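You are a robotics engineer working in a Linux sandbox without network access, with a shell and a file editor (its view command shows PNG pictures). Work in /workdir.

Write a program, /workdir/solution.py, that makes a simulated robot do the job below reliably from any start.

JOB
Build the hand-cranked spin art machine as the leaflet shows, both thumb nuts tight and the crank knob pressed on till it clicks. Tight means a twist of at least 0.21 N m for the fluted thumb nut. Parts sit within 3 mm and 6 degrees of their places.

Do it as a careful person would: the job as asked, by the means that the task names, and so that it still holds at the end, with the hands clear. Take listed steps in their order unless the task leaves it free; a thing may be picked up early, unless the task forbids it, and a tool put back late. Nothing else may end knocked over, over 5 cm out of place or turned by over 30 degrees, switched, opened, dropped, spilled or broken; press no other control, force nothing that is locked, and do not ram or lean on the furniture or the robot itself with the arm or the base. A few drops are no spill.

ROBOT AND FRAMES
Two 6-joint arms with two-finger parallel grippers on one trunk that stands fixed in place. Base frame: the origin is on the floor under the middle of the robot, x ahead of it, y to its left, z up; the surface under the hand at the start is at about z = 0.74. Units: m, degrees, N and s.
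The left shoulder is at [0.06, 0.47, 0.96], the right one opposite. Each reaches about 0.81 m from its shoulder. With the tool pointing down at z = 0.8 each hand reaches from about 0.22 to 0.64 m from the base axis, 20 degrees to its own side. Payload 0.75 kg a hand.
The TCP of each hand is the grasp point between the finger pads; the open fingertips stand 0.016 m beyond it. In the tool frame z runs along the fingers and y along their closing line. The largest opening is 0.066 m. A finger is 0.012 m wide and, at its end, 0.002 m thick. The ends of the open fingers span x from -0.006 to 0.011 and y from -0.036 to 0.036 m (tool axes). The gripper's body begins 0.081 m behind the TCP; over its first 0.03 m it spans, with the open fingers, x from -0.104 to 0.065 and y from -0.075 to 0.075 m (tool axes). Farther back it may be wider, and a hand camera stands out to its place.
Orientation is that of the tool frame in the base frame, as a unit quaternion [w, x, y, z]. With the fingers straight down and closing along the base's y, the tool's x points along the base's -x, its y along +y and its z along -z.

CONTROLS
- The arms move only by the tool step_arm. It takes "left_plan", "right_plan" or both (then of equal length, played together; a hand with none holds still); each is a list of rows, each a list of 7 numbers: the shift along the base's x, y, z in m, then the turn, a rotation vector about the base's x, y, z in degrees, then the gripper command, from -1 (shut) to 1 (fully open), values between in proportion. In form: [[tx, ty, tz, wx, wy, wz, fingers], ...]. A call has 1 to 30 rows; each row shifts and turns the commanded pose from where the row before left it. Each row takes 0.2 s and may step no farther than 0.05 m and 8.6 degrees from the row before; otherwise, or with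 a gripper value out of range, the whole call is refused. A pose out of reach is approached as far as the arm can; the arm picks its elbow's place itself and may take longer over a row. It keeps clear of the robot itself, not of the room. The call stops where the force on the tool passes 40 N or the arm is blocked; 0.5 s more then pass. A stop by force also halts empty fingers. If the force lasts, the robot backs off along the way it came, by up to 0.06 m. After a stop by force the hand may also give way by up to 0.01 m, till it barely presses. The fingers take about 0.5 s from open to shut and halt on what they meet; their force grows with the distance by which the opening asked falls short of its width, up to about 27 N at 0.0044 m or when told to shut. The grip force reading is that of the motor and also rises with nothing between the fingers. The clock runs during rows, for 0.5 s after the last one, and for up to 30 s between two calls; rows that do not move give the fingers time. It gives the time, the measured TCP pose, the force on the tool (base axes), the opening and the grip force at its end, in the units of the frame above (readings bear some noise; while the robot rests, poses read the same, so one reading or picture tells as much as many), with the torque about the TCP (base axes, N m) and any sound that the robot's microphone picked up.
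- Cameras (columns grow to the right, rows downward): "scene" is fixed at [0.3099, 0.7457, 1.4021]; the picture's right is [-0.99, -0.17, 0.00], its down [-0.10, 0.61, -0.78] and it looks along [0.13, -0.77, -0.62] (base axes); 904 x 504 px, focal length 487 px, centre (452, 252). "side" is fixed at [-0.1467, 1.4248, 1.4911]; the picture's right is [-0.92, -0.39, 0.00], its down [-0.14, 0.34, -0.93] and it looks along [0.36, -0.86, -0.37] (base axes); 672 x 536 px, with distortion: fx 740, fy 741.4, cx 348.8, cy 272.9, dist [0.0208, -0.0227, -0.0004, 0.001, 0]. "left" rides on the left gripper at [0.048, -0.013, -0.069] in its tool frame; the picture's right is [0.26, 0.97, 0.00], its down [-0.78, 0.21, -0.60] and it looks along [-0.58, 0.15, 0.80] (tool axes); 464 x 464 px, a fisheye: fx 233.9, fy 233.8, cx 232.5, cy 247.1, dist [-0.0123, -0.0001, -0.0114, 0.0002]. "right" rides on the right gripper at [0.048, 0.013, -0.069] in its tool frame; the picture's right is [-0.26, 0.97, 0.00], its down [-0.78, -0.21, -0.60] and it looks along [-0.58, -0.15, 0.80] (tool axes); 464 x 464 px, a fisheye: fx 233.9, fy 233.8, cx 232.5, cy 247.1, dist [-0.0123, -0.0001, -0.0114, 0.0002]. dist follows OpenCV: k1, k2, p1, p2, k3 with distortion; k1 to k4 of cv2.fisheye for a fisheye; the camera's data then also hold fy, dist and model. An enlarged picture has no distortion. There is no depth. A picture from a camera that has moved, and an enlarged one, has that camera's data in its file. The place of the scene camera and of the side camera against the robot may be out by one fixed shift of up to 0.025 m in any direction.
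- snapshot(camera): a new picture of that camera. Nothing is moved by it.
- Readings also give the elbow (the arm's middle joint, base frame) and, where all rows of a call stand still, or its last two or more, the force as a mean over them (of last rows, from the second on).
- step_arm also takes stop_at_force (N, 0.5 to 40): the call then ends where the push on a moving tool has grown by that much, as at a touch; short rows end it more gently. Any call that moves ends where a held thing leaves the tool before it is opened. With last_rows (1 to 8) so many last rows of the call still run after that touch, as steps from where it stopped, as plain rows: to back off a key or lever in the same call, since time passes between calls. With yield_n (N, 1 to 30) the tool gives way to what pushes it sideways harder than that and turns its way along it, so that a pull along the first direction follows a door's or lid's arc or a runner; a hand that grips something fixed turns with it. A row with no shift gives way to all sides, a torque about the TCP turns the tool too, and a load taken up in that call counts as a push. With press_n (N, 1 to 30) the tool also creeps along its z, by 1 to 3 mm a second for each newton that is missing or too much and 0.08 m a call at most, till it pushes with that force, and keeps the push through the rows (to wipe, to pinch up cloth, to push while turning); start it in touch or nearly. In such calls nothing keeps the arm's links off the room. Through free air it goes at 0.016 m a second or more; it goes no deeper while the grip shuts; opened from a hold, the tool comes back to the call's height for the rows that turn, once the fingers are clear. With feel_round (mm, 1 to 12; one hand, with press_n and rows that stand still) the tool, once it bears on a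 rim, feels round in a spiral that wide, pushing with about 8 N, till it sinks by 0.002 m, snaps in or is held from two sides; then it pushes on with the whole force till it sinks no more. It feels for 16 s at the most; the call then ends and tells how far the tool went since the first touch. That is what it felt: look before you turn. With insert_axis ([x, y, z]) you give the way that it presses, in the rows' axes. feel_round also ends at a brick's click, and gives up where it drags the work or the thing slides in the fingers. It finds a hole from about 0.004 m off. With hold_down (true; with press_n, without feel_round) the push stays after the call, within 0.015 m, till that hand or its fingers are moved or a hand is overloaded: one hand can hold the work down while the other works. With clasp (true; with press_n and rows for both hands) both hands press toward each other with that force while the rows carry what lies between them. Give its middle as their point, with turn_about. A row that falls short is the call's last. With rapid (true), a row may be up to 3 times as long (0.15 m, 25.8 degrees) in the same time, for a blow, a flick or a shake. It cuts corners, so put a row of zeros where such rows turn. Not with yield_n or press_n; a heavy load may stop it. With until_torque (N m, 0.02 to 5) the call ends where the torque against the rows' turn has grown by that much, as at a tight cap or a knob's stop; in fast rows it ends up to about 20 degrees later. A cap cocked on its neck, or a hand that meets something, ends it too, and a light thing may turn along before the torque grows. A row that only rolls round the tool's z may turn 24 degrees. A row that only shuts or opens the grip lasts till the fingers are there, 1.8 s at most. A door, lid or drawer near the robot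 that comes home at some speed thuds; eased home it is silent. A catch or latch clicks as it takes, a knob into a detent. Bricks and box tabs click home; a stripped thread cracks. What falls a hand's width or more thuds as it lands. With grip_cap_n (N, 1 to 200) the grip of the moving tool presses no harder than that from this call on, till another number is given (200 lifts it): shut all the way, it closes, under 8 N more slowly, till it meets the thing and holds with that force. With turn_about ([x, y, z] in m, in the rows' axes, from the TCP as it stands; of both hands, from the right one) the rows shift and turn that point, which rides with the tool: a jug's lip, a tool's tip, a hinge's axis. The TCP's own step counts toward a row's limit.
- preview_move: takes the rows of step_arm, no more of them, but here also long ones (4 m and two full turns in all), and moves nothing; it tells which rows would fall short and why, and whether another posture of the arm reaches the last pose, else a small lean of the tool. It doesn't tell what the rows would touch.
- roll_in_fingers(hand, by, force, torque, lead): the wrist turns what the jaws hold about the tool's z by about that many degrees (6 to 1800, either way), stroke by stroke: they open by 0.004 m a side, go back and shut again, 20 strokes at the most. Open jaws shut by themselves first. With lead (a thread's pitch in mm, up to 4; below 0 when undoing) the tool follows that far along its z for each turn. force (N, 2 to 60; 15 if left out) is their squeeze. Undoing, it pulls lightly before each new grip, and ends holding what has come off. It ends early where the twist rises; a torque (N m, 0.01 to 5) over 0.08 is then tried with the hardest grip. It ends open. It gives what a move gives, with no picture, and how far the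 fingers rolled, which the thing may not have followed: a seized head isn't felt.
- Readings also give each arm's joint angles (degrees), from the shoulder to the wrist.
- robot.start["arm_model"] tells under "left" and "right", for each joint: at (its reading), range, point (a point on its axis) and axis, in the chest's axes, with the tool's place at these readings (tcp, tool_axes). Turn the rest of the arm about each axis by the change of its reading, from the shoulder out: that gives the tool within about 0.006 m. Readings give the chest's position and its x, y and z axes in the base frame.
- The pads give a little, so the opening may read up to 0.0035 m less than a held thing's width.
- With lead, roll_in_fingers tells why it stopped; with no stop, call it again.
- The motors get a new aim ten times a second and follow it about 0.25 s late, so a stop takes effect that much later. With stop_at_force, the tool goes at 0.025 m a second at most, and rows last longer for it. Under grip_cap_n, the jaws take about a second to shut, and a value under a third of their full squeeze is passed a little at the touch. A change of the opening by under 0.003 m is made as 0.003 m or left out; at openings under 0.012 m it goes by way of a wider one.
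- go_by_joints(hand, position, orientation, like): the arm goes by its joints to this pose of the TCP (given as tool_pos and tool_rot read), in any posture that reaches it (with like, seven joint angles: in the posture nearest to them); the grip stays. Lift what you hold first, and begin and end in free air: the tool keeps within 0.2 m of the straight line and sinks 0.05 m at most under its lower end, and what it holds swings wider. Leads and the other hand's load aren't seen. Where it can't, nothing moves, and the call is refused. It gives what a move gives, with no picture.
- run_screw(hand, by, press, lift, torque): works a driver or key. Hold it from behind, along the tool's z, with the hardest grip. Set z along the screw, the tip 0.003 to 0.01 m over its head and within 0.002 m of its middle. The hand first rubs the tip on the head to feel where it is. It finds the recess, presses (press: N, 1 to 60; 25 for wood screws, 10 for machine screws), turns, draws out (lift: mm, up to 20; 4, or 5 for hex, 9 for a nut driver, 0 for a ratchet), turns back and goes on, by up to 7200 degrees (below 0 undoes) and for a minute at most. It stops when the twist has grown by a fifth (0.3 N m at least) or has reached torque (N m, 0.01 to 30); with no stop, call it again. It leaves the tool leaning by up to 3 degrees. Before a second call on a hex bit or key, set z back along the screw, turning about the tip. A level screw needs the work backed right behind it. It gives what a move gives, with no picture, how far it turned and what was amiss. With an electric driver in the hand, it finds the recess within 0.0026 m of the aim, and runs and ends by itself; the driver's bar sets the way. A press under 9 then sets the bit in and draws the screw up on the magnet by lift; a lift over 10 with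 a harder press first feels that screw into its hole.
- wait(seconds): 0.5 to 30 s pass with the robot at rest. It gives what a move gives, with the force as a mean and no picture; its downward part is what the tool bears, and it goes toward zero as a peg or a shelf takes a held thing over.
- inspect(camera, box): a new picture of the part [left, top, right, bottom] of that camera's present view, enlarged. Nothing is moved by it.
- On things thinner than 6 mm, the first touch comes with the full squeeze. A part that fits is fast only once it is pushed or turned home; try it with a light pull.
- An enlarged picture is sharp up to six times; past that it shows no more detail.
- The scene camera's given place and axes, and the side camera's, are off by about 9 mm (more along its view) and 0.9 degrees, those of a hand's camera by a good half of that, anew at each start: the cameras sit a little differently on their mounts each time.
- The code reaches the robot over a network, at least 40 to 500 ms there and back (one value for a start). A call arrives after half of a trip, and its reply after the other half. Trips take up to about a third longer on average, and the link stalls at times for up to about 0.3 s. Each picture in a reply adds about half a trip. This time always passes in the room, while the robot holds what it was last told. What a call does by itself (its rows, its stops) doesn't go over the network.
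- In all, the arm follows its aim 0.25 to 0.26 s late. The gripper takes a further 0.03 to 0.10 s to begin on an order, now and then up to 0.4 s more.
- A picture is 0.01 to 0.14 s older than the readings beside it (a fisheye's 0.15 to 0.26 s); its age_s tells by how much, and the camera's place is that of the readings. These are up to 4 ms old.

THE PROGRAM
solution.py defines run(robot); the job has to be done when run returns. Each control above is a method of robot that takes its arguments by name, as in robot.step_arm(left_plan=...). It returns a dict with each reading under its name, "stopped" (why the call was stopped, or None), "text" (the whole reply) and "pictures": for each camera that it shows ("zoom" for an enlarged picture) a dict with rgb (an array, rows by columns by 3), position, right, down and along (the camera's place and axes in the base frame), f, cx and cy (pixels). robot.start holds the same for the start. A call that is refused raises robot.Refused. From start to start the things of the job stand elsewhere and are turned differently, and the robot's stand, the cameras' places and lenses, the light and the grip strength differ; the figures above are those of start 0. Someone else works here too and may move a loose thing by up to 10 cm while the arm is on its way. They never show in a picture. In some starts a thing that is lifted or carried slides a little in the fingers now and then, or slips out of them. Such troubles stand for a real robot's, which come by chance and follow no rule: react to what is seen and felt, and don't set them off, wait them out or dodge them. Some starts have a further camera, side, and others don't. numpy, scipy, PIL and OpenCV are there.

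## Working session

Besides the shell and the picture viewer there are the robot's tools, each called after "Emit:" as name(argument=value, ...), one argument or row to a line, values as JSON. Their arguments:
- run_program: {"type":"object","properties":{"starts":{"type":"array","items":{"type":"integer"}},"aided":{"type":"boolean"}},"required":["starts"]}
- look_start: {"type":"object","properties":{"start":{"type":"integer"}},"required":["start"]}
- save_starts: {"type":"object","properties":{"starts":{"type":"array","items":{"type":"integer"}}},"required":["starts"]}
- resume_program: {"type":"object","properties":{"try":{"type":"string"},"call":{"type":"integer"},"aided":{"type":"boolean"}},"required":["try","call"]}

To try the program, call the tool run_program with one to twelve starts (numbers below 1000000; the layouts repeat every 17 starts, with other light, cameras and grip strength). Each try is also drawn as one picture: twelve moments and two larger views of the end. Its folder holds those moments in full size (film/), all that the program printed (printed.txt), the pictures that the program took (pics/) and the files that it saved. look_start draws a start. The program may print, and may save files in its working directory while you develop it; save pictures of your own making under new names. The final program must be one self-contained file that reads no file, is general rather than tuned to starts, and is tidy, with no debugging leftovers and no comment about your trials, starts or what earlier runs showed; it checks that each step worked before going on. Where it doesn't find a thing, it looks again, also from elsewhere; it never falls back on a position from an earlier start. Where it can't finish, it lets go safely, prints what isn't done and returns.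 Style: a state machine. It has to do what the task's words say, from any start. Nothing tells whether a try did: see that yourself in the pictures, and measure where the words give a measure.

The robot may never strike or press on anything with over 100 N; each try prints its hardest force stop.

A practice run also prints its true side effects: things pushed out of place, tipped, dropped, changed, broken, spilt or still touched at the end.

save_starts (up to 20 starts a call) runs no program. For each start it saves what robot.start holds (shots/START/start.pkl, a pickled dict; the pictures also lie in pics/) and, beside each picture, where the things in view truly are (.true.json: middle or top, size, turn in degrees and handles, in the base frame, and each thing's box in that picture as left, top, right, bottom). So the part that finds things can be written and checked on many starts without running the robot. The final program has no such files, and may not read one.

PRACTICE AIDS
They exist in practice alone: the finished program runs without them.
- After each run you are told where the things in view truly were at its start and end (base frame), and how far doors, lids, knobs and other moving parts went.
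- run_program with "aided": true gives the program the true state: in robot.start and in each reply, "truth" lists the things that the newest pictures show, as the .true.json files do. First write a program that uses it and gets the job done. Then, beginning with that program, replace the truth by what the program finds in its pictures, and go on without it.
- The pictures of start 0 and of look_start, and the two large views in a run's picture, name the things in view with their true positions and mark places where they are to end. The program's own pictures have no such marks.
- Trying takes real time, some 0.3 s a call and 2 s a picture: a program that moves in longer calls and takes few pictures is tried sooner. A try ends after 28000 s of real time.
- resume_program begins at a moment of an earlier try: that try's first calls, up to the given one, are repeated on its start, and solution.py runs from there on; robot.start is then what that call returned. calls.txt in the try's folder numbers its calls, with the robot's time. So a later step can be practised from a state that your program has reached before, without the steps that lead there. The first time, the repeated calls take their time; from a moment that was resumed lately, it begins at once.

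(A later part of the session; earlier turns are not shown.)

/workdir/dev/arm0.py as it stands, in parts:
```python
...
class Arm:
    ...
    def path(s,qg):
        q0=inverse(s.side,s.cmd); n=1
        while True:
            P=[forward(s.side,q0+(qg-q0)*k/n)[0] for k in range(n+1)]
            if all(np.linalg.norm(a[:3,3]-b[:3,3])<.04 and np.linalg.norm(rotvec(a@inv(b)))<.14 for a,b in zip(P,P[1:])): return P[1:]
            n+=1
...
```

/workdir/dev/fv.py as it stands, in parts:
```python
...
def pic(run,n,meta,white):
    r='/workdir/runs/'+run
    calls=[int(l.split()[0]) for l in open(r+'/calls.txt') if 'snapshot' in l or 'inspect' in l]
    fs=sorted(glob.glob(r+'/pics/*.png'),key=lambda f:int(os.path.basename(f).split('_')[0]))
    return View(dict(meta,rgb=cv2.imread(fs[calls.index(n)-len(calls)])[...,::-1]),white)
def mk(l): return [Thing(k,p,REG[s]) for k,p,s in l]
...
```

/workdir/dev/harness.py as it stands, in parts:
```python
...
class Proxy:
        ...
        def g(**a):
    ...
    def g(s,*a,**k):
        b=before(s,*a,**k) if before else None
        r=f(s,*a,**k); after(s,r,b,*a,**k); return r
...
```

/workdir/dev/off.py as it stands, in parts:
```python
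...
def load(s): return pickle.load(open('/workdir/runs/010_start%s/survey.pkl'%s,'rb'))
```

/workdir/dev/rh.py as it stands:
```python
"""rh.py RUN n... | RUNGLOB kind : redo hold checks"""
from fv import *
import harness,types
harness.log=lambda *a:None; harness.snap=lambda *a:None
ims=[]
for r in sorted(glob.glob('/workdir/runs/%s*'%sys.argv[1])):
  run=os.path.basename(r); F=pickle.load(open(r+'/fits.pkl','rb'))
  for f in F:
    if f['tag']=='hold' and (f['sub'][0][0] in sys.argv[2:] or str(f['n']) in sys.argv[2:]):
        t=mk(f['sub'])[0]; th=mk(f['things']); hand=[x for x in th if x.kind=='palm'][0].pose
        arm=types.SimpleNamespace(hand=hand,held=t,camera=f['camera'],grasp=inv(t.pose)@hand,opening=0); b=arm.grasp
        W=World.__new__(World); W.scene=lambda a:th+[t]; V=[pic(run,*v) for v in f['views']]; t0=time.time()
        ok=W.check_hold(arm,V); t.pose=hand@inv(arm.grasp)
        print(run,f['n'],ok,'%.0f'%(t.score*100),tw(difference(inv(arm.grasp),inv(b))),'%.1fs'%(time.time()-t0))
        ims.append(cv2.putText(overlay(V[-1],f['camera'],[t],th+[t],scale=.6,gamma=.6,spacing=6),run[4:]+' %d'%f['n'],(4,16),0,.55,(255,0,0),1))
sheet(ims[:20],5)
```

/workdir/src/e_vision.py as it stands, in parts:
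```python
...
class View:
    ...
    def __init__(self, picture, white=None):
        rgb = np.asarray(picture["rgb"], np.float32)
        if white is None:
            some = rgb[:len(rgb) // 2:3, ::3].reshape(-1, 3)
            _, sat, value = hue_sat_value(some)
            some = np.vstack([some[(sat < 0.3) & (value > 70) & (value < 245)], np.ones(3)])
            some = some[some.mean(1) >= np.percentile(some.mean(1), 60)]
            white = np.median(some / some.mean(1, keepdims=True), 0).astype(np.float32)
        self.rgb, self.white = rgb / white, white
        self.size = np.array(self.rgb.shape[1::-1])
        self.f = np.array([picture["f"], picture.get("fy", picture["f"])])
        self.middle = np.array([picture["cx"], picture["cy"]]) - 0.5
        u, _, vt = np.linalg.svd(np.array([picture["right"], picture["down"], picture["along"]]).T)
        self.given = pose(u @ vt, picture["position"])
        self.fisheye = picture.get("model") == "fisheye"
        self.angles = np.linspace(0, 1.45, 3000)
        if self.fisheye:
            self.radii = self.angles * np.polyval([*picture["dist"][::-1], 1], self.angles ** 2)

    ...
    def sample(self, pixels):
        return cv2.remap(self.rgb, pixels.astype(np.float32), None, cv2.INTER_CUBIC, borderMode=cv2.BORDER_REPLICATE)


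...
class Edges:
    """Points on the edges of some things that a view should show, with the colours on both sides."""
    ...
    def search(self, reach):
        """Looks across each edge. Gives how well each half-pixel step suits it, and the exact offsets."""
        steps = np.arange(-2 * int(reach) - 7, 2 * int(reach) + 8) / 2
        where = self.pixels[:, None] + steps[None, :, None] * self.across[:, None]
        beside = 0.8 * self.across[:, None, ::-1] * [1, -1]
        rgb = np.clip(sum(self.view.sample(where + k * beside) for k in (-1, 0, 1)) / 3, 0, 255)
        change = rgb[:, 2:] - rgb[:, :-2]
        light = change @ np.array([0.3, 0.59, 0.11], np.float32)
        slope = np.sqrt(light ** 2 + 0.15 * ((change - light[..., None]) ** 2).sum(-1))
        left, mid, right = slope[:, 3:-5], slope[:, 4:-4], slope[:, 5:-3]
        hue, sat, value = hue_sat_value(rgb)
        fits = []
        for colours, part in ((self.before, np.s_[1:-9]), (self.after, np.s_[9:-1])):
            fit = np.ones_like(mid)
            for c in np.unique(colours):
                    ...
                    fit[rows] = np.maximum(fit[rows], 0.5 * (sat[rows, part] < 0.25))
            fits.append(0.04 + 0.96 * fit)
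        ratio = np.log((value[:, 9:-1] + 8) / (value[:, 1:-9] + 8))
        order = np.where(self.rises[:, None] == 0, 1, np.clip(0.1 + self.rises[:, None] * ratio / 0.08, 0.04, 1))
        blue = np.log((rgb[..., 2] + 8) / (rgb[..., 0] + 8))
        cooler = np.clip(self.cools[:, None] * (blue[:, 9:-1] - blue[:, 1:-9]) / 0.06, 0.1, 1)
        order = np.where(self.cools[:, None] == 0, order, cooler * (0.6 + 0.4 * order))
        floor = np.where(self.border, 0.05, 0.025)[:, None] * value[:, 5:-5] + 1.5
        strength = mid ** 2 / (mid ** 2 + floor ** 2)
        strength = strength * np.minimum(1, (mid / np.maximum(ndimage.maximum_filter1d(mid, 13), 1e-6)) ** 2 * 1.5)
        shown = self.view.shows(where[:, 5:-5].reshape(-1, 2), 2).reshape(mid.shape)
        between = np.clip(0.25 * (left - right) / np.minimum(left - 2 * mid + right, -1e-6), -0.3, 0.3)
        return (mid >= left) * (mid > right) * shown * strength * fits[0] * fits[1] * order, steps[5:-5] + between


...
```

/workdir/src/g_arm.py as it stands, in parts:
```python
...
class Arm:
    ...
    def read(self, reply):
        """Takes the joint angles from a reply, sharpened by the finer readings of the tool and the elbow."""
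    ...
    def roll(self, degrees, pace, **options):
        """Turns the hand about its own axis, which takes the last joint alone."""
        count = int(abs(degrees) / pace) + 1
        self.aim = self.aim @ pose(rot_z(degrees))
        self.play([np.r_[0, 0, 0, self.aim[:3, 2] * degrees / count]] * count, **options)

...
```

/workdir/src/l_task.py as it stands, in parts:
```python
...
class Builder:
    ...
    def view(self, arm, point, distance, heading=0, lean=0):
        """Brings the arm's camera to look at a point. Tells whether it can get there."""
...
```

```bash
cd /workdir; for r in runs/*; do echo -n "$r $(ls $r/pics 2>/dev/null | wc -l); "; done; df -h /workdir | tail -1; cat > dev/n1.py <<'E'
from fv import *
for r in sorted(glob.glob('/workdir/runs/029*')):
    run=os.path.basename(r); F=pickle.load(open(r+'/fits.pkl','rb')); out=[]
    for f in [f for f in F if f['tag']=='hold'][::4][:6]:
        for v in f['views']:
            V=pic(run,*v); g=V.rgb@np.array([.3,.59,.11],np.float32)
            d=np.abs(g[:,2:]-g[:,:-2]); m=cv2.blur(g,(5,5))[:,1:-1]
            o=[]
            for lo,hi in((15,60),(60,120),(120,250)):
                k=(m>lo)&(m<hi); o.append('%.1f'%np.median(d[k]) if k.sum()>500 else '-')
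            out.append(('F' if V.fisheye else 'z')+'/'.join(o))
    print(run,' '.join(out))
E
cd dev; python3 n1.py
```

```text
runs/002_start0 0; runs/003_start0 0; runs/004_start0 0; runs/005_start0 0; runs/006_start1 0; runs/006_start11 0; runs/006_start5 0; runs/007_start5 0; runs/008_start1 0; runs/008_start11 0; runs/008_start5 0; runs/008_start9 0; runs/009_start1 0; runs/009_start11 0; runs/009_start5 0; runs/010_start0 0; runs/010_start10 0; runs/010_start12 0; runs/010_start16 0; runs/010_start20 0; runs/010_start7 0; runs/011_start12 0; runs/012_start11 0; runs/013_start11 0; runs/014_start11 0; runs/015_start11 0; runs/016_start11 0; runs/017_start11 0; runs/018_start1 0; runs/018_start11 0; runs/018_start5 0; runs/019_start11 0; runs/020_start11 0; runs/021_start11 0; runs/022_start11 0; runs/023_start11 0; runs/024_start11 0; runs/025_start0 0; runs/025_start10 0; runs/025_start12 0; runs/025_start2 0; runs/025_start3 0; runs/025_start4 0; runs/025_start6 0; runs/025_start7 0; runs/025_start8 0; runs/025_start9 0; runs/026_start13 0; runs/026_start14 0; runs/026_start15 0; runs/026_start16 0; runs/026_start17 0; runs/026_start18 0; runs/026_start22 0; runs/026_start26 0; runs/026_start28 0; runs/026_start37 0; runs/027_start19 0; runs/027_start21 0; runs/028_start19 0; runs/029_start36 618; runs/029_start40 334; runs/029_start41 720; runs/029_start42 454; runs/029_start43 826; runs/029_start44 628; runs/029_start45 696; runs/029_start46 938; runs/029_start47 498; runs/029_start48 840; runs/029_start49 184; runs/029_start50 708; /dev/vda        252G  4.4G   77G   6% /
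029_start36 F1.0/1.1/1.0 z1.0/0.9/0.9 F1.9/2.0/1.8 z1.8/1.7/1.6 F1.0/1.2/0.9 z0.9/1.0/0.8 F1.0/1.4/1.7 z1.0/1.0/1.0 F1.0/1.8/1.7 z1.0/1.1/1.1 F2.0/3.2/2.2 z1.8/1.8/1.7
029_start40 F1.1/1.4/1.4 z1.0/1.0/1.0 F1.1/1.1/1.7 z1.0/0.9/- F1.1/2.1/1.1 z1.1/1.3/1.0
029_start41 F1.3/3.4/1.3 z1.1/1.3/1.0 F1.1/1.3/1.1 z1.1/1.1/1.0 F1.7/2.3/2.0 z1.5/1.7/1.4 F1.7/2.3/1.5 z1.5/1.9/1.6 F1.1/2.1/1.2 z1.1/1.2/1.0
029_start42 F2.2/2.7/2.7 z2.1/2.4/2.2 F2.2/2.7/2.5 z2.1/2.5/2.1 F2.1/3.1/2.4 z2.1/2.4/2.1 F2.3/3.1/2.4 z2.1/2.7/2.2 F2.2/2.7/2.7 z2.1/2.5/2.2 F1.0/1.8/1.0 z0.9/1.3/0.7
029_start43 F1.1/1.7/1.3 z1.0/1.0/0.9 F1.6/1.7/1.7 z1.6/1.5/1.4 F1.1/1.7/1.2 z1.0/1.1/1.0 F1.2/1.4/2.0 z1.0/1.1/1.1 F1.1/1.7/2.0 z1.0/1.3/1.0
029_start44 F1.6/1.7/1.6 z1.4/1.5/1.3 F1.6/1.7/1.5 z1.5/1.7/1.3 F1.6/1.7/1.4 z1.6/1.5/1.4 F1.6/2.6/1.4 z1.4/2.9/1.4 F1.7/2.1/2.5 z1.5/1.6/2.0 F2.0/3.5/2.5 z2.0/2.0/2.1
029_start45 F2.0/2.5/2.2 z1.8/1.9/1.8 F2.1/2.4/2.0 z2.1/1.9/1.8 F2.0/3.8/2.2 z1.9/2.4/1.8 F2.0/2.7/3.0 z1.9/2.1/2.4 F2.1/3.0/2.9 z2.0/2.0/2.1 F2.1/2.5/1.9 z1.8/1.9/1.9
029_start46 F2.0/2.8/1.9 z1.8/2.0/1.7 F2.0/3.1/2.0 z1.8/1.9/1.8 F1.9/3.7/2.0 z1.8/2.0/1.7 F1.9/2.9/1.8 z1.7/2.1/1.8 F2.0/3.6/2.5 z2.0/2.4/1.8 F1.1/2.2/1.8 z1.0/1.0/1.3
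029_start47 F2.1/2.3/2.0 z1.9/1.8/1.7 F2.0/2.7/2.1 z1.8/1.8/1.7 F2.2/2.8/2.0 z2.0/2.1/1.8 F2.1/2.5/1.9 z1.9/2.1/1.7 F2.1/2.7/3.0 z2.0/2.1/2.5 F2.1/3.1/2.1 z1.9/2.0/1.7
029_start48 F2.0/2.4/2.0 z1.8/2.0/1.7 F1.0/1.4/1.1 z0.9/1.0/0.9 F1.9/2.4/1.8 z1.8/2.0/1.7 F2.1/2.6/2.7 z2.0/2.1/2.7 F0.9/2.0/1.4 z0.9/0.9/1.1 F1.9/3.5/2.1 z1.8/2.8/2.0
029_start49 F2.4/3.2/2.4 z2.2/2.2/2.1 F2.4/3.1/2.3 z2.1/2.3/2.0 F2.4/3.1/2.5 z2.3/2.1/4.3 F1.2/1.4/2.5 z1.3/1.3/1.1
029_start50 F2.0/2.2/2.0 z1.7/1.8/1.7 F2.3/2.8/2.8 z2.0/2.1/2.0 F2.1/2.5/2.4 z2.0/1.9/1.7 F2.1/2.6/2.0 z1.8/2.2/1.8 F2.0/2.4/1.8 z1.8/1.9/1.6 F2.4/4.2/2.8 z2.2/2.4/2.4
```

```bash
cd /workdir/dev; cat > n2.py <<'E'
from fv import *
for run,n in (('029_start49',95),('029_start42',None),('029_start40',None),('029_start47',None)):
    F=pickle.load(open('/workdir/runs/%s/fits.pkl'%run,'rb')); f=[f for f in F if f['tag']=='hold'][0]
    for v in f['views']:
        V=pic(run,*v); x=V.rgb-cv2.GaussianBlur(V.rgb,(0,0),4); g=V.rgb.mean(2)
        flat=cv2.dilate(np.abs(cv2.Laplacian(cv2.GaussianBlur(g,(0,0),2),-1)),np.ones((21,21)))<.25; flat&=g>40
        a=x[flat]; print(run,V.fisheye,flat.sum(),'std',a.std(0),'corr rgb %.2f'%np.corrcoef(a.T)[0,1],'lag',[round(float((x[...,1]*np.roll(x[...,1],k,1))[flat].mean()/a[:,1].var()),2) for k in(1,2,3)])
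        gx=np.abs(np.diff(g,axis=1)); ys,xs=np.nonzero((gx>np.percentile(gx,99.8))); k=(xs>5)&(xs<455); ys,xs=ys[k],xs[k]
        print('   peak slope/contrast',np.median(gx[ys,xs]/np.abs(g[ys,xs+4]-g[ys,xs-3]+1e-3)))
E
python3 n2.py; cat ../src/f_belief.py
```

```text
029_start49 True 0 std [nan nan nan] corr rgb nan lag [nan, nan, nan]
   peak slope/contrast 0.43298793
029_start49 False 0 std [nan nan nan] corr rgb nan lag [nan, nan, nan]
   peak slope/contrast 0.43792668
029_start42 True 0 std [nan nan nan] corr rgb nan lag [nan, nan, nan]
   peak slope/contrast 0.658597
029_start42 False 0 std [nan nan nan] corr rgb nan lag [nan, nan, nan]
   peak slope/contrast 0.564487
029_start40 True 3789 std [0.97 0.98 1.14] corr rgb 0.77 lag [0.47, 0.15, 0.1]
   peak slope/contrast 0.3475493
029_start40 False 34270 std [0.92 0.94 1.08] corr rgb 0.73 lag [0.4, 0.05, 0.0]
   peak slope/contrast 0.35805508
029_start47 True 0 std [nan nan nan] corr rgb nan lag [nan, nan, nan]
   peak slope/contrast 0.35878837
029_start47 False 0 std [nan nan nan] corr rgb nan lag [nan, nan, nan]
   peak slope/contrast 0.40212226
from e_vision import *


# ---------------------------------------------------------------- one filter over the arms' errors and the things' poses

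GOOD_FIT = 0.6


def lever(offset):
    """Takes a twist about one point to the twist about a point at this offset."""
    link = np.eye(6)
    link[:3, 3:] = np.cross(np.eye(3), offset).T
    return link


class Belief:
    """A Kalman filter. Each owner keeps its own estimate and takes corrections; the covariance is kept here."""

    def __init__(self):
        self.covariance, self.slots = np.zeros((0, 0)), {}

    def reset(self, owner, root):
        """Forgets all about an owner's error but its spread."""
        if owner not in self.slots:
            self.slots[owner] = slice(len(self.covariance), len(self.covariance) + len(root))
            self.covariance = np.pad(self.covariance, (0, len(root)))
        self.fade(owner, np.zeros(len(root)), root)

    def fade(self, owner, kept, root):
        slot = self.slots[owner]
        self.covariance[slot] *= kept[:, None]
        self.covariance[:, slot] *= kept
        self.loosen(owner, root)

    def loosen(self, owner, root):
        slot = self.slots[owner]
        self.covariance[slot, slot] += root @ root.T

    def tie(self, thing, parent, root):
        """The thing now sits on the parent, with some play."""
        self.reset(thing, 0 * root)
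        link, own, other = lever(thing.pose[:3, 3] - parent.pose[:3, 3]), self.slots[thing], self.slots[parent]
        self.covariance[own] = link @ self.covariance[other]
        self.covariance[:, own] = self.covariance[:, other] @ link.T
        self.loosen(thing, root)

    def predict(self, arm, subjects):
        """How the camera and the subjects move with the errors, and the root of their covariance."""
        eye = arm.camera[:3, 3]
        gain = np.zeros((6 * len(subjects) + 6, len(self.covariance)))
        gain[:6, self.slots[arm]] = arm.sensitivity(eye)
        noise = [np.diag(spread(0.15, 0.05))]
        for k, thing in enumerate(subjects):
            gain[6 * k + 6:6 * k + 12, self.slots[thing]] = np.eye(6)
            blur = 0.002 * np.linalg.norm(thing.middle - eye)
            noise.append(np.repeat([blur, blur / thing.shape.radius], 3))
        return gain, np.linalg.cholesky(gain @ self.covariance @ gain.T + np.diag(np.concatenate(noise) ** 2))

    @staticmethod
    def best_fit(arm, views, subjects, things, root):
        before, fits = [thing.pose for thing in subjects], []
        for start in np.vstack([np.zeros(root.shape[1]), np.random.default_rng(0).normal(0, 0.7, (4, root.shape[1]))]):
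            fits.append(Fit(views, arm.camera, subjects, things, root, 6, start, arm.own_things()))
            for thing, at in zip(subjects, before):
                thing.pose = at
            if fits[-1].overall > 0.82 or fits[0].sway < 5:
                break
        return max(fits, key=lambda fit: fit.overall)

    def observe(self, arm, views, subjects, things, repeats=2):
        """Fits the subjects in an arm's views and learns from those that fit well. Gives these."""
        camera = arm.camera
        gain, root = self.predict(arm, subjects)
        fit = self.best_fit(arm, views, subjects, things, root)
        if repeats and subjects[0].kind == "base" and fit.overall < 0.88:
            freer = np.hstack([root, np.eye(len(root), 6) @ spread(3, 0.8)])
            if self.best_fit(arm, views, subjects, things, freer).overall > max(fit.overall + 0.05, GOOD_FIT):
                self.loosen(arm, np.diag(0.4 * arm.SPREAD))
                return self.observe(arm, views, subjects, things, repeats - 1)
        for thing, support in zip(subjects, fit.support):
            thing.score = support
        good = [thing for thing, count in zip(subjects, fit.count)
                if thing.score > GOOD_FIT + 0.12 * (fit.sway > 12) and count >= 12]
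        if len(good) < len(subjects):
            return self.observe(arm, views, good, things, repeats) if good else []
        link = np.linalg.solve(root, gain @ self.covariance).T
        for owner, slot in self.slots.items():
            owner.correct(link[slot] @ fit.value)
        if repeats and np.linalg.norm(difference(fit.camera, camera)[3:]) > np.radians(1.2):
            return self.observe(arm, views, subjects, things, repeats - 1)
        self.covariance -= link @ (np.eye(len(root)) - fit.covariance) @ link.T
        self.covariance = (self.covariance + self.covariance.T) / 2
        return subjects
numpy/_core/_methods.py:222: RuntimeWarning: Degrees of freedom <= 0 for slice
  ret = _var(a, axis=axis, dtype=dtype, out=out, ddof=ddof,
numpy/_core/_methods.py:180: RuntimeWarning: invalid value encountered in divide
  arrmean = um.true_divide(arrmean, div, out=arrmean,
numpy/_core/_methods.py:211: RuntimeWarning: invalid value encountered in divide
  ret = um.true_divide(
numpy/lib/_function_base_impl.py:571: RuntimeWarning: Mean of empty slice.
  avg = a.mean(axis, **keepdims_kw)
numpy/_core/_methods.py:136: RuntimeWarning: invalid value encountered in divide
  ret = um.true_divide(
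numpy/lib/_function_base_impl.py:3057: RuntimeWarning: Degrees of freedom <= 0 for slice
  c = cov(x, y, rowvar, dtype=dtype)
numpy/lib/_function_base_impl.py:2914: RuntimeWarning: divide by zero encountered in divide
  c *= np.true_divide(1, fact)
numpy/lib/_function_base_impl.py:2914: RuntimeWarning: invalid value encountered in multiply
  c *= np.true_divide(1, fact)
/workdir/dev/n2.py:7: RuntimeWarning: Mean of empty slice.
  a=x[flat]; print(run,V.fisheye,flat.sum(),'std',a.std(0),'corr rgb %.2f'%np.corrcoef(a.T)[0,1],'lag',[round(float((x[...,1]*np.roll(x[...,1],k,1))[flat].mean()/a[:,1].var()),2) for k in(1,2,3)])
numpy/_core/_methods.py:144: RuntimeWarning: invalid value encountered in divide
  ret = ret.dtype.type(ret / rcount)
/workdir/dev/n2.py:7: RuntimeWarning: Degrees of freedom <= 0 for slice
  a=x[flat]; print(run,V.fisheye,flat.sum(),'std',a.std(0),'corr rgb %.2f'%np.corrcoef(a.T)[0,1],'lag',[round(float((x[...,1]*np.roll(x[...,1],k,1))[flat].mean()/a[:,1].var()),2) for k in(1,2,3)])
numpy/_core/_methods.py:214: RuntimeWarning: invalid value encountered in divide
  ret = ret.dtype.type(ret / rcount)
```

```bash
cd /workdir; cp -r src dev/src_029; cd dev; cat > n3.py <<'E'
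"""edge-score benchmark: true pose vs shifted edges, old vs new search"""
from fv import *
import inspect,textwrap,collections,copy
old={**vars(e_vision)}; t=open('/workdir/dev/src_029/e_vision.py').read(); exec(t[t.index('TABLE_Z'):],old)
def support(e,search,sh):
    e=copy.copy(e); e.pixels=e.pixels+e.across*sh[:,None]
    sc,off=search(e,6); m=np.minimum((sc*np.exp(-.5*(off/e.slack[:,None])**2)).max(1)*2,1); tr=np.where(e.border,1,.5)
    return (m*tr).sum()/tr.sum()
D=collections.defaultdict(list); rng=np.random.default_rng(0)
for r in sorted(glob.glob('/workdir/runs/029*')):
    run=os.path.basename(r); F=pickle.load(open(r+'/fits.pkl','rb')); seen=collections.Counter()
    for f in F:
        if f['tag'] not in('hold','obs') or run.endswith('49') and f['tag']=='hold': continue
        subs=mk(f['sub']); th=subs+mk(f['things'])
        for v in f['views']:
            todo=[s for s in subs if seen[s.kind,f['tag'],v[1].get('model')]<2]
            if not todo: continue
            V=pic(run,*v)
            for s in todo:
                seen[s.kind,f['tag'],v[1].get('model')]+=1
                e=Edges(V,f['camera'],[s],th)
                if len(e.points)<25: continue
                z=np.zeros(len(e.points)); sh=rng.choice([-1,1],len(z))*(4*e.slack+rng.uniform(0,6,len(z)))
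                D[s.kind,V.fisheye].append([support(e,S,x) for S in(old['Edges'].search,Edges.search) for x in(z,sh)])
for k in sorted({k for k,_ in D}):
    o=''
    for fe in(True,False):
        a=np.array(D[k,fe])*100
        if len(a): a=a[a[:,0]>50]; o+=' | %s n%3d true %2.0f>%2.0f (p10 %2.0f>%2.0f) null %2.0f>%2.0f (max %2.0f>%2.0f)'%('zF'[fe],len(a),*np.median(a[:,[0,2]],0),*np.percentile(a[:,[0,2]],10,0),*np.median(a[:,[1,3]],0),*a[:,[1,3]].max(0))
    print('%-12s'%k,o)
E
python3 - <<'E'
import re
p='/workdir/src/e_vision.py'; t=open(p).read()
t=t.replace('''        beside = 0.8 * self.across[:, None, ::-1] * [1, -1]
        rgb = np.clip(sum(self.view.sample(where + k * beside) for k in (-1, 0, 1)) / 3, 0, 255)
''','''        beside = np.clip(self.slack - 0.3, 0.9, 2)[:, None, None] * self.across[:, None, ::-1] * [1, -1]
        rgb = np.clip(sum(self.view.sample(where + k * beside) for k in range(-2, 3)) / 5, 0, 255)
''')
open(p,'w').write(t)
E
time python3 n3.py
```

```text
base          | F n 24 true 90>90 (p10 86>86) null 13>11 (max 18>15) | z n 24 true 88>87 (p10 83>83) null 14>13 (max 19>16)
bowl          | F n 36 true 85>85 (p10 80>79) null 10> 9 (max 32>28) | z n 21 true 77>73 (p10 64>62) null 13>10 (max 33>22)
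bridge        | F n 37 true 93>93 (p10 81>79) null 13>13 (max 34>33) | z n 30 true 91>91 (p10 80>79) null 18>15 (max 38>35)
bush          | F n 22 true 86>86 (p10 79>79) null  8> 7 (max 14>13) | z n 36 true 84>83 (p10 77>77) null 16>11 (max 34>24)
canvas        | F n 26 true 98>98 (p10 85>85) null  3> 2 (max 21>20) | z n 13 true 89>89 (p10 80>80) null  4> 2 (max  8> 6)
cradle        | F n 33 true 90>89 (p10 84>83) null  6> 6 (max 21>19) | z n 12 true 93>92 (p10 88>87) null 19>16 (max 24>20)
crank arm     | F n 34 true 79>79 (p10 68>70) null 11>11 (max 19>18) | z n 18 true 80>80 (p10 74>73) null 14>11 (max 22>21)
crank gear    | F n 44 true 82>79 (p10 67>60) null  9> 9 (max 19>18) | z n 25 true 84>83 (p10 80>78) null 10> 9 (max 16>16)
double gear   | F n 45 true 85>83 (p10 71>66) null 10>10 (max 24>25) | z n 30 true 82>81 (p10 71>71) null 10> 9 (max 26>25)
knob          | F n 20 true 97>97 (p10 81>80) null 21>18 (max 38>32) | z n 18 true 91>90 (p10 69>66) null 31>22 (max 50>33)
nut           | F n 36 true 91>90 (p10 86>86) null 16>17 (max 33>26) | z n 19 true 92>86 (p10 78>72) null 34>23 (max 39>31)
pillar        | F n 41 true 88>88 (p10 68>66) null 34>33 (max 49>50) | z n 29 true 89>89 (p10 77>76) null 41>31 (max 59>40)
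pink bottle   | F n 35 true 81>81 (p10 73>72) null 17>15 (max 26>28) | z n 16 true 80>78 (p10 69>65) null 18>12 (max 24>18)
ring          | F n 33 true 86>86 (p10 82>81) null  2> 2 (max  5> 5) | z n 21 true 86>85 (p10 76>74) null  3> 2 (max 14> 9)
spindle gear  | F n 31 true 87>84 (p10 76>75) null 18>17 (max 28>28) | z n 32 true 85>84 (p10 80>79) null 23>19 (max 29>30)
teal bottle   | F n 35 true 78>78 (p10 67>68) null 18>17 (max 24>26) | z n 19 true 80>78 (p10 73>71) null 19>13 (max 27>23)
real	0m39.329s
user	0m35.188s
sys	0m1.061s
```

```bash
cd /workdir/dev; cat > n4.py <<'E'
from fv import *
old={**vars(e_vision)}; t=open('/workdir/dev/src_029/e_vision.py').read(); exec(t[t.index('TABLE_Z'):],old)
run='029_start49'; F=pickle.load(open('/workdir/runs/%s/fits.pkl'%run,'rb')); f=[f for f in F if f['tag']=='hold'][0]
subs=mk(f['sub']); th=subs+mk(f['things'])
for v in f['views']:
    V=pic(run,*v); e=Edges(V,f['camera'],subs,th)
    for S in(old['Edges'].search,Edges.search):
        sc,off=S(e,6); m=np.minimum((sc*np.exp(-.5*(off/e.slack[:,None])**2)).max(1)*2,1)
        print(len(m),e.border.sum(),m[e.border].mean(),m[~e.border].mean(),e.slack.mean())
cv2.imwrite('m.png',cv2.resize(np.clip(V.rgb[...,::-1]*2,0,255).astype(np.uint8),None,fx=2,fy=2))
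E
python3 n4.py; python3 rh.py 029_start49 95 99; python3 n4.py >/dev/null
```

```text
82 56 0.9379668668650396 0.5651679301990433 1.2811688869777647
82 56 0.9427808652172646 0.5801484121662355 1.2811688869777647
260 116 0.8839981557792216 0.8333093825222212 3.9708492883407294
260 116 0.8651670971603099 0.6138315786194085 3.9708492883407294
029_start49 95 True 77 [ 0.16  0.05 -0.23 -0.15  0.68  0.1 ] 1.3s
029_start49 99 True 74 [-0.09  0.01  0.16 -0.36 -0.21  0.3 ] 1.4s
```

View /workdir/dev/m.png

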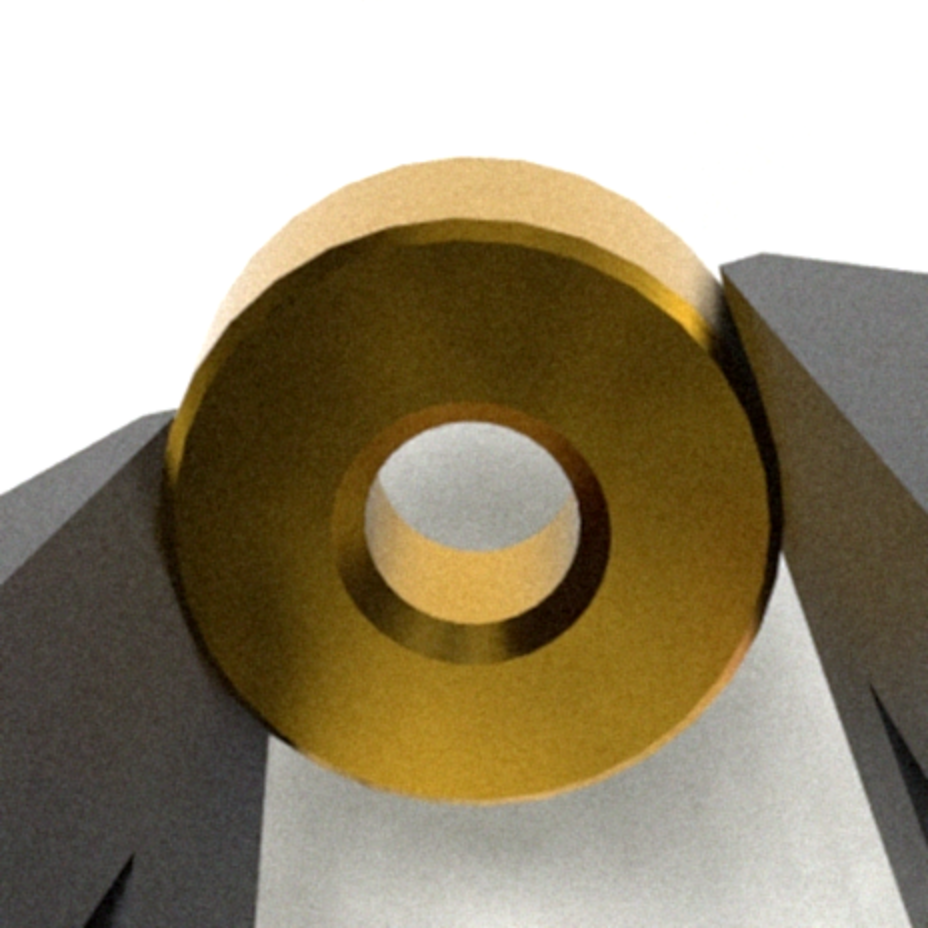

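```bash
cd /workdir/dev; python3 - <<'E'
p='/workdir/src/e_vision.py'; t=open(p).read()
t=t.replace('''        self.size = np.array(self.rgb.shape[1::-1])
''','''        self.size = np.array(self.rgb.shape[1::-1])
        grey = self.rgb[::3].mean(2)
        self.grain = np.median(np.abs(grey[:, 2:] - grey[:, :-2])[(grey[:, 2:] > 20) | (grey[:, 2:] >= np.median(grey))])
''')
t=t.replace('''        strength = mid ** 2 / (mid ** 2 + floor ** 2)
''','''        clean = np.maximum(mid ** 2 - (0.9 * self.view.grain) ** 2, 0)
        strength = clean / (clean + floor ** 2)
''')
t=t.replace("beside = np.clip(self.slack - 0.3, 0.9, 2)[:, None, None]","beside = np.clip(self.slack - 0.7, 0.6, 2)[:, None, None]")
open(p,'w').write(t)
E
python3 n3.py; python3 n4.py; cd ..; W=200 python3 dev/lg.py 029_start49 175 341 | grep -v "^[0-9]* sink" | head -70
```

```text
base          | F n 24 true 90>90 (p10 86>86) null 13> 9 (max 18>13) | z n 24 true 88>88 (p10 83>83) null 14>12 (max 19>15)
bowl          | F n 36 true 85>85 (p10 80>78) null 10> 8 (max 32>25) | z n 21 true 77>72 (p10 64>60) null 13> 9 (max 33>21)
bridge        | F n 37 true 93>93 (p10 81>79) null 13>12 (max 34>32) | z n 30 true 91>90 (p10 80>78) null 18>15 (max 38>33)
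bush          | F n 22 true 86>85 (p10 79>78) null  8> 7 (max 14>10) | z n 36 true 84>82 (p10 77>76) null 16> 9 (max 34>14)
canvas        | F n 26 true 98>98 (p10 85>85) null  3> 2 (max 21>20) | z n 13 true 89>90 (p10 80>80) null  4> 2 (max  8> 6)
cradle        | F n 33 true 90>89 (p10 84>83) null  6> 4 (max 21>18) | z n 12 true 93>92 (p10 88>86) null 19>13 (max 24>17)
crank arm     | F n 34 true 79>78 (p10 68>69) null 11>10 (max 19>18) | z n 18 true 80>79 (p10 74>73) null 14> 9 (max 22>21)
crank gear    | F n 44 true 82>80 (p10 67>64) null  9> 8 (max 19>18) | z n 25 true 84>83 (p10 80>78) null 10> 8 (max 16>14)
double gear   | F n 45 true 85>84 (p10 71>68) null 10> 9 (max 24>24) | z n 30 true 82>81 (p10 71>71) null 10> 8 (max 26>25)
knob          | F n 20 true 97>97 (p10 81>80) null 21>15 (max 38>25) | z n 18 true 91>88 (p10 69>64) null 31>14 (max 50>34)
nut           | F n 36 true 91>90 (p10 86>85) null 16>14 (max 33>23) | z n 19 true 92>83 (p10 78>69) null 34>15 (max 39>25)
pillar        | F n 41 true 88>87 (p10 68>68) null 34>30 (max 49>46) | z n 29 true 89>89 (p10 77>76) null 41>22 (max 59>36)
pink bottle   | F n 35 true 81>81 (p10 73>72) null 17>14 (max 26>26) | z n 16 true 80>77 (p10 69>63) null 18> 9 (max 24>13)
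ring          | F n 33 true 86>86 (p10 82>81) null  2> 2 (max  5> 4) | z n 21 true 86>85 (p10 76>73) null  3> 3 (max 14> 7)
spindle gear  | F n 31 true 87>85 (p10 76>75) null 18>17 (max 28>26) | z n 32 true 85>84 (p10 80>79) null 23>18 (max 29>28)
teal bottle   | F n 35 true 78>78 (p10 67>68) null 18>15 (max 24>25) | z n 19 true 80>77 (p10 73>70) null 19> 9 (max 27>18)
82 56 0.9379668668650396 0.5651679301990433 1.2811688869777647
82 56 0.9511734972860291 0.5228754719731821 1.2811688869777647
260 116 0.8839981557792216 0.8333093825222212 3.9708492883407294
260 116 0.8486817482960148 0.35086815382797254 3.9708492883407294
175 feed to 27.0 False (1.3 0.5|34.8)(-1.0 0.2|31.8)(-0.0 -0.2|31.7)(1.0 0.2|30.7)(1.4 0.2|30.0)(1.4 0.4|29.9)(1.3 0.4|29.9)(1.3 0.4|29.9)(1.4 0.6|29.4)(2.0 0.9|28.2)(2.0 0.9|28.3)(1.5 0.8|29.1)(1.7 1
175 SETBACK the bush does not go on
175 RECOVER 0 bush
176 PUT_BACK 0 bush
176 CARRY 0 bush
177 SET_DOWN 0 bush
180 hold True 87 moved(tool) [-0.2 0 0.4 -0.7 0 0.6] open 18.7
186 feed to 0.0 False (0.3 0.7|2.9)(0.6 0.5|2.4)(0.6 0.6|2.0)(0.7 0.5|1.9)(0.8 0.5|1.7) [0.3 -0.1 -0.1] F [-1.2 -1.4 12.2]
186 RELEASE 0 bush
191 obs r d [0.2 -0.5 0.3 0.1 0 -0.1] teal bottle:90 ~cradle:0 ~crank gear:0 nut:91 nut:83 double gear:85 pink bottle:68 ~knob:57 canvas:100 bush:100
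192 obs r d [0 0 0.2 0 0. 0 ] bush:83
192 CHOOSE 0 bush
192 plan 1.5 right bush [281.4 -210.8] lean 4 seat cpu 2.7
192 APPROACH 0 bush
195 obs r d [0.1 0 0.1 0.1 0 0 ] teal bottle:91 ~cradle:0 ~crank gear:0 nut:94 nut:86 double gear:85 pink bottle:73 knob:76 canvas:100 bush:100
196 obs r d [0 0 0. 0 0. 0.] bush:83
196 plan 1.5 right bush [281.5 -210.9] lean 4 seat cpu 2.8
196 TAKE 0 bush
200 obs r d [-0.3 0.1 -0.1 0 0 0 ] bush:78
202 home 0.8 in 1 [0.6 0.4 -0.4 0.3 -0.1 -0.3]
208 hold True 77 moved(tool) [0.9 0 -1.8 0.1 0.3 0 ] open 18.7
208 CARRY 0 bush
209 INSERT 0 bush
212 hold True 77 moved(tool) [-3.7 -0.6 3.8 0.7 -15.1 0.2] open 18.7
212 obs r d [0. 0.1 -0.4 0 0 0 ] base:93
225 feed to 27.0 True (0.7 0.5|37.4)(0.5 0.2|35.6)(1.1 0.6|34.5)(0.4 0.1|32.5)(0.8 0.4|31.4)(0.6 0.7|31.2)(1.7 0.9|28.1)(1.7 1.0|28.2)(1.7 0.8|28.1)(1.7 0.9|28.1)(1.8 1.0|28.1)(1.7 0.9|27.6) [0.1 -0.6
232 feed to 1.0 False (1.8 0.9|24.9)(1.9 0.9|24.7)(1.7 0.8|23.8)(1.6 0.8|23.7)(1.5 0.7|23.6)(1.5 0.7|23.5)(1.7 0.8|23.5) [0.1 -0.7 -0.1] F [-9.5 -10. 4. ]
236 hold True 80 moved(tool) [-0.5 0.5 -1.3 -1.4 -12.2 -2.4] open 18.7
237 ! step_arm right hand out of reach, approached as far as the arm can: row 4 (row 4: joint 2 at its end (1 is at the shoulder); short by 0.003 m and 2.0 degrees) | [([0.4134, -0.1093, 0.804], [-5.5
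237 SETBACK the arm does not get there
237 RECOVER 0 bush
238 CARRY 0 bush
239 aim right
240 INSERT 0 bush
243 hold True 80 moved(tool) [2.1 0 -3.3 1. 2.6 1.6] open 18.5
243 obs r d [-0.1 -0.3 -0.1 0 0. -0.1] base:95
248 home 10.4 in 3 [-9. -1.8 -6.7 3.8 -3.2 0.1]
250 feed to 27.0 True (-9.1 -1.4|30.0)(-8.5 -1.2|24.2) [3.9 -3.7 0 ] F [-15.1 -13.7 2.4]
259 feed to 1.0 True (-8.6 -1.7|23.5)(-8.7 -1.5|20.0)(-8.6 -1.5|13.2)(-8.4 -1.5|8.7)(-8.7 -1.7|4.7)(-8.7 -1.6|3.8)(-8.8 -1.7|3.4)(-8.5 -1.4|3.2)(-8.6 -1.5|1.9) [4.2 -4.4 -0.5] F [10.8 14.2 7.9]
259 RELEASE 0 bush
261 CHECK 0 bush
264 obs r d [-0.8 -0.1 0 0. 0 -0.1] base:87
264 alone bush 16 [1.1 1. 1. -0.3 0.6 -0.1]
264 alone bush 15 [0.6 0 0 0.3 0.4 0 ]
264 alone bush 12 [0.3 0.3 0.1 -0.1 -0.1 0 ]
264 alone bush 14 [-0.3 0.5 -0.8 0.4 -0.4 0.1]
264 alone bush 13 [-0.8 -0.1 -0.9 0.3 -0.8 0.1]
264 alone bush 13 [-1.6 0.5 -1.8 -0.3 0.1 0 ]
268 obs r d [-0.5 -0.2 -0.2 0 0 0 ] base:85
268 alone bush 16 [0.4 -0.6 -1. 0.2 -0.3 -0.1]
268 alone bush 13 [-0.5 0.2 -0.9 0.1 0 0 ]
268 alone bush 10 [-0.5 -0.5 -3.4 0.2 -0.2 0 ]
268 alone bush 4 [-0.3 -0.1 -1.5 0.1 -0.2 0 ]
268 alone bush 2 [0 -0.1 -0.7 0 0 0 ]
268 alone bush 1 [-0.1 0 -0.5 -0.1 0 0 ]
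272 obs r d [-0.2 -0.3 -0.3 -0.1 0 -0.1] base:88
272 alone bush 16 [0.1 -0.9 0.3 0.2 -0.1 0 ]
272 alone bush 10 [-0.1 0.2 -0.8 -0.2 0.2 0 ]
272 alone bush 9 [-1. -0.3 -4.9 0.2 -0.5 0 ]
272 alone bush 4 [-0.3 0 -2. 0 0.1 0 ]
272 alone bush 3 [-0.3 0.2 -1.6 0 -0.3 0 ]
272 alone bush 1 [0.1 0 1. 0 0 0 ]
272 SETBACK the bush is not in its seat
272 RECOVER 0 bush
274 CHOOSE 0 bush
274 plan 4.6 left bush [246.4 186.1] lean 28 seat cpu 2.4
274 APPROACH 0 bush
278 obs l d [-0.4 1.2 0 0.3 0.1 0.1] knob:99 bush:95 pillar:92 bush:93
279 obs l d [-0.1 0 -0.6 -0.2 -0.1 0.1] bush:87
279 plan 4.2 left bush [246.7 186.1] lean 28 seat cpu 1.5
```

```bash
cd /workdir; cat src/h_find.py
```

```text
from g_arm import *


# ---------------------------------------------------------------- finding parts in a picture

KEY_COLOURS = {"bush": "brass", "pillar": "steel", "crank gear": "orange", "double gear": "green",
               "spindle gear": "yellow", "bridge": "white", "nut": "black", "teal bottle": "teal",
               "pink bottle": "pink", "bowl": "blue", "cradle": "purple", "canvas": "white", "ring": "red",
               "crank arm": "orange", "knob": "black"}
OBLONG = ("bridge", "cradle", "canvas", "crank arm")
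REVERSIBLE = ("bush", "pillar", "canvas")
PILLAR_MOUTH = Shape([Solid("black", Cone(40, 41, 6.3))])


def resting_poses(kind):
    """The ways in which a part can lie on a level surface, upright first."""
    points = SHAPES[kind].outline(UP, 0.002)[:, :3]
    centre = points.mean(0) * [1, 0, 1]
    turns = [rot([np.radians(angle), 0, 0]) for angle in range(360)]
    heights = np.array([-((points - centre) @ R[2]).min() for R in turns])
    lowest = heights <= ndimage.minimum_filter1d(heights, 25, mode="wrap")
    last = 90 if kind in REVERSIBLE else 270 if kind == "crank arm" else 180
    return [pose(turns[k], -turns[k] @ centre + heights[k] * UP) for k in range(last + 1) if lowest[k] or k == 0]


def propped_poses(kind):
    """Some of the ways in which a part can lean on something."""
    shape, last = SHAPES[kind], 90 if kind in REVERSIBLE else 180
    axes = [(1, 0, 0), (0, 1, 0), (-1, 0, 0), (0, -1, 0)][:4 if kind == "crank arm" else 2 if kind in OBLONG else 1]
    turns = [rot(np.radians(angle) * np.array(axis)) for axis in axes for angle in (22, 45, 68, 90, 112, 135, 158) if angle <= last]
    return [pose(R, -R @ shape.centre * (1, 1, 0) - (shape.points @ R[2]).min() * UP) for R in turns]


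RESTS = {kind: resting_poses(kind) for kind in KEY_COLOURS}
PROPPED = {kind: propped_poses(kind) for kind in KEY_COLOURS}


class Scan:
    """The patches of colour in a view that the known things do not explain."""

    def __init__(self, view, camera, things):
        self.view, self.camera, self.things = view, camera, things
        self.eye, size = camera[:3, 3], tuple(int(n) for n in view.size)
        grid = np.stack(np.meshgrid(*(np.arange(0.5, n, 2) for n in size)), -1)
        rays = self.rays(grid.reshape(-1, 2))
        depth, colour, _, owner = cast(things, self.eye, rays)
        furniture = np.array([thing.kind not in KEY_COLOURS and thing.kind != "base" for thing in things] + [False])
        blind = furniture[owner] | (depth > 0.6) | ~view.shows(grid.reshape(-1, 2), 4)
        self.depth, self.colour, blind = (cv2.resize(np.float32(x).reshape(grid.shape[:2]), size, interpolation=cv2.INTER_NEAREST)
                                          for x in (depth, colour, blind))
        self.usable = ~grown(blind > 0, 3)
        self.hue, self.sat, self.value = hue_sat_value(cv2.GaussianBlur(view.rgb, (0, 0), 0.6))

    def rays(self, pixels):
        return self.view.rays(pixels) @ self.camera[:3, :3].T

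    def ground(self, pixel, height):
        ray = self.rays(np.array([pixel]))[0]
        return self.eye + ray * (height - self.eye[2]) / min(ray[2], -0.05)

    def shown(self, *colours):
        return np.isin(self.colour, [COLOURS.index(colour) for colour in colours])

    def backdrop(self, window, grounds=("table", "slate")):
        """The brightness of the ground round each pixel."""
        level = np.zeros_like(self.value)
        for ground in grounds:
            known = self.shown(ground) & self.usable & (self.sat < 0.3)
            nearest = ndimage.distance_transform_edt(~known[::2, ::2], return_distances=False, return_indices=True)
            filled = np.uint8(np.clip(self.value[::2, ::2][tuple(nearest)], 0, 255))
            smooth = cv2.resize(cv2.medianBlur(filled, window), self.value.shape[::-1])
            level = np.where(self.shown("slate") | (ground == "table"), smooth, level)
        return level

    def mask(self, colour, fallen):
        if colour in HUES:
            mask, alike = likeness(colour, self.hue, self.sat) > 0.5, [colour, "orange" if colour == "brass" else colour]
        elif colour == "white":
            mask, alike = (self.value > 1.09 * self.backdrop(61)) & (self.sat < 0.2), ["white", "steel"]
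        else:
            mask = (self.value < {"black": 0.55, "steel": 0.85}[colour] * self.backdrop(31)) & (self.sat < 0.35)
            alike = ["black", "steel", "paper"] if fallen else [c for c in COLOURS if c not in ("table", "slate")]
        return mask & self.usable & ~grown(self.shown(*alike), 2)

    def blobs(self, colour, fallen=False):
        """The pixels of each patch of a colour."""
        mask = self.mask(colour, fallen)
        labels, _ = ndimage.label(grown(mask, 1))
        labels *= mask
        brightness = self.value / (self.backdrop(31, ("table",)) + 1)
        for k, box in enumerate(ndimage.find_objects(labels)):
            pixels = np.argwhere(labels[box] == k + 1)[:, ::-1] + [box[1].start, box[0].start]
            dull = np.median(brightness[pixels[:, 1], pixels[:, 0]]) < 0.92
            if len(pixels) >= 12 and (dull or colour != "brass"):
                yield pixels

    def floors(self, blob, fallen):
        """The heights of the surfaces on which the thing that makes a patch may lie."""
        pixels = blob[::len(blob) // 200 + 1]
        behind = np.maximum(self.eye[2] + self.rays(pixels)[:, 2] * self.depth[pixels[:, 1], pixels[:, 0]], TABLE_Z)
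        if not fallen:
            return [np.median(behind) if np.median(behind) < TABLE_Z + 0.02 else TABLE_Z]
        level = np.rint((behind - TABLE_Z) / 0.008)
        wide = [k for k, count in collections.Counter(level).most_common(3) if count > 0.12 * len(level)]
        return [np.median(behind[level == k]) for k in {*wide, level.min()}]

    def guesses(self, blob, shape, colour, floor, rests, yaws):
        """Poses in which the shape covers the blob, each with its overlap."""
        centre = blob.mean(0)
        across = 2 * shape.radius * self.view.f[0] / np.linalg.norm(self.ground(centre, floor + shape.high[2]) - self.eye)
        slim = min(0.8 * (shape.high - shape.low)[0] / shape.radius, 1)
        if not 0.35 * slim * across < np.ptp(blob, axis=0).max() + 2 < 1.6 * across:
            return []
        stride = max(int(np.sqrt(np.prod(np.ptp(blob, axis=0) + 0.6 * across)) / 40), 1)
        low, high = np.maximum(blob.min(0) - int(0.3 * across), 0), np.minimum(blob.max(0) + int(0.3 * across), self.view.size)
        pixels = np.mgrid[low[0]:high[0]:stride, low[1]:high[1]:stride].reshape(2, -1).T
        pixels = pixels[self.usable[pixels[:, 1], pixels[:, 0]]]
        own = np.zeros(self.usable.shape, bool)
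        own[blob[:, 1], blob[:, 0]] = True
        own, depth, rays = own[pixels[:, 1], pixels[:, 0]], self.depth[pixels[:, 1], pixels[:, 0]], self.rays(pixels)
        found = []
        for rest in rests if own.sum() > 8 else ():
            for angle in np.arange(0, 360, 360 / yaws(rest)):
                thing = Thing(None, pose(rot_z(angle), (0, 0, floor)) @ rest, shape)
                height = thing.middle[2]
                thing.pose[:3, 3] += self.ground(centre, height) - thing.middle
                for _ in range(3):
                    far, colours, _, _ = cast([thing], self.eye, rays)
                    covers = (colours == COLOURS.index(colour)) & (far < depth + 0.002)
                    overlap = (covers & own).sum() / (covers | own).sum()
                    if not covers.any():
                        break
                    step = self.ground(pixels[own].mean(0), height) - self.ground(pixels[covers].mean(0), height)
                    thing.pose[:3, 3] += step
                    if overlap < 0.2 or np.linalg.norm(step) < 0.06 * shape.radius:
                        break
                found.append((overlap, thing.pose))
        return found

    def candidates(self, kind, fallen):
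        """For each patch that may be such a part: some things that explain it, in distinct poses."""
        rests = RESTS[kind] if fallen else RESTS[kind][1:2] if kind == "knob" else RESTS[kind][:1]
        searches = [(SHAPES[kind], KEY_COLOURS[kind], rests, PROPPED[kind] * fallen)]
        if kind == "pillar":
            searches = [(PILLAR_MOUTH, "black", rests[:1], []), (SHAPES[kind], "steel", rests[1:], PROPPED[kind] * fallen)]

        def yaws(rest):
            return 1 if abs(rest[2, 2]) > 0.99 and kind not in OBLONG else 48 if kind == "bridge" else 16
        for shape, colour, *groups in searches:
            for blob in self.blobs(colour, fallen) if groups[0] else ():
                things = []
                for propped, rests in enumerate(groups):
                    guesses = [guess for floor in self.floors(blob, fallen) for guess in self.guesses(blob, shape, colour, floor, rests, yaws)]
                    for at in distinct(guesses, 3 + fallen):
                        things.append(Thing(kind, at))
                        things[-1].propped = bool(propped)
                if things:
                    yield things

    def in_sight(self, thing):
        """The share of a thing that neither the picture's rim nor a known thing hides."""
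        points = thing.points
        pixels = self.view.project(apply(inv(self.camera), points))
        column, row = np.clip(np.rint(pixels), 0, self.view.size - 1).astype(int).T
        before = np.linalg.norm(points - self.eye, axis=1) < self.depth[row, column] + 0.005
        return np.mean(self.view.shows(pixels) & before)

    def stands_out(self, thing):
        """Whether a white thing is brighter than the table nearly all round."""
        rim = thing.points[thing.points[:, 2] > thing.middle[2] - 0.003]
        pixels = self.view.project(apply(inv(self.camera), rim))
        inside = np.zeros(self.usable.shape, np.uint8)
        cv2.fillConvexPoly(inside, cv2.convexHull(np.int32(np.rint(pixels))), 1)
        round_it = grown(inside, 7) & ~grown(inside, 3)
        level = np.median(self.value[inside > 0])
        return np.mean((self.value[round_it] < 0.95 * level) & (self.usable | self.shown("paper"))[round_it]) > 0.8

    def bases(self):
        """Poses of the base that pairs of teal and pink rings suggest."""
        height = TABLE_Z + HOLDER_TOP / 1e3 - 0.004
        teals, pinks = ([self.ground(blob.mean(0), height) for blob in self.blobs(colour) if len(blob) > 60]
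                        for colour in ("teal", "pink"))
        for teal in teals:
            for pink in pinks:
                if abs(np.linalg.norm(teal - pink) * 1e3 - 2 * HOLDER_Y) < 20:
                    across = unit(teal - pink)
                    R = np.array([np.cross(across, UP), across, UP]).T
                    yield pose(R, (*(teal + pink)[:2] / 2, TABLE_Z)) @ shift(x=STUD_X / 1e3)


def distinct(guesses, count):
    """The poses of the best guesses, none much like another."""
    chosen, least = [], max([0.35, *(0.75 * overlap for overlap, _ in guesses)])
    for overlap, at in sorted(guesses, key=lambda guess: -guess[0]):
        if overlap > least and all(np.linalg.norm(difference(at, other) * (0, 0, 60, 1, 1, 1)) > 0.7 for other in chosen):
            chosen.append(at)
        if len(chosen) == count:
            break
    return chosen


def disc(radius):
    return np.uint8(np.hypot(*np.mgrid[-radius:radius + 1, -radius:radius + 1]) <= radius + 0.1)


def grown(mask, pixels):
    return cv2.dilate(np.uint8(mask), disc(pixels)) > 0
```

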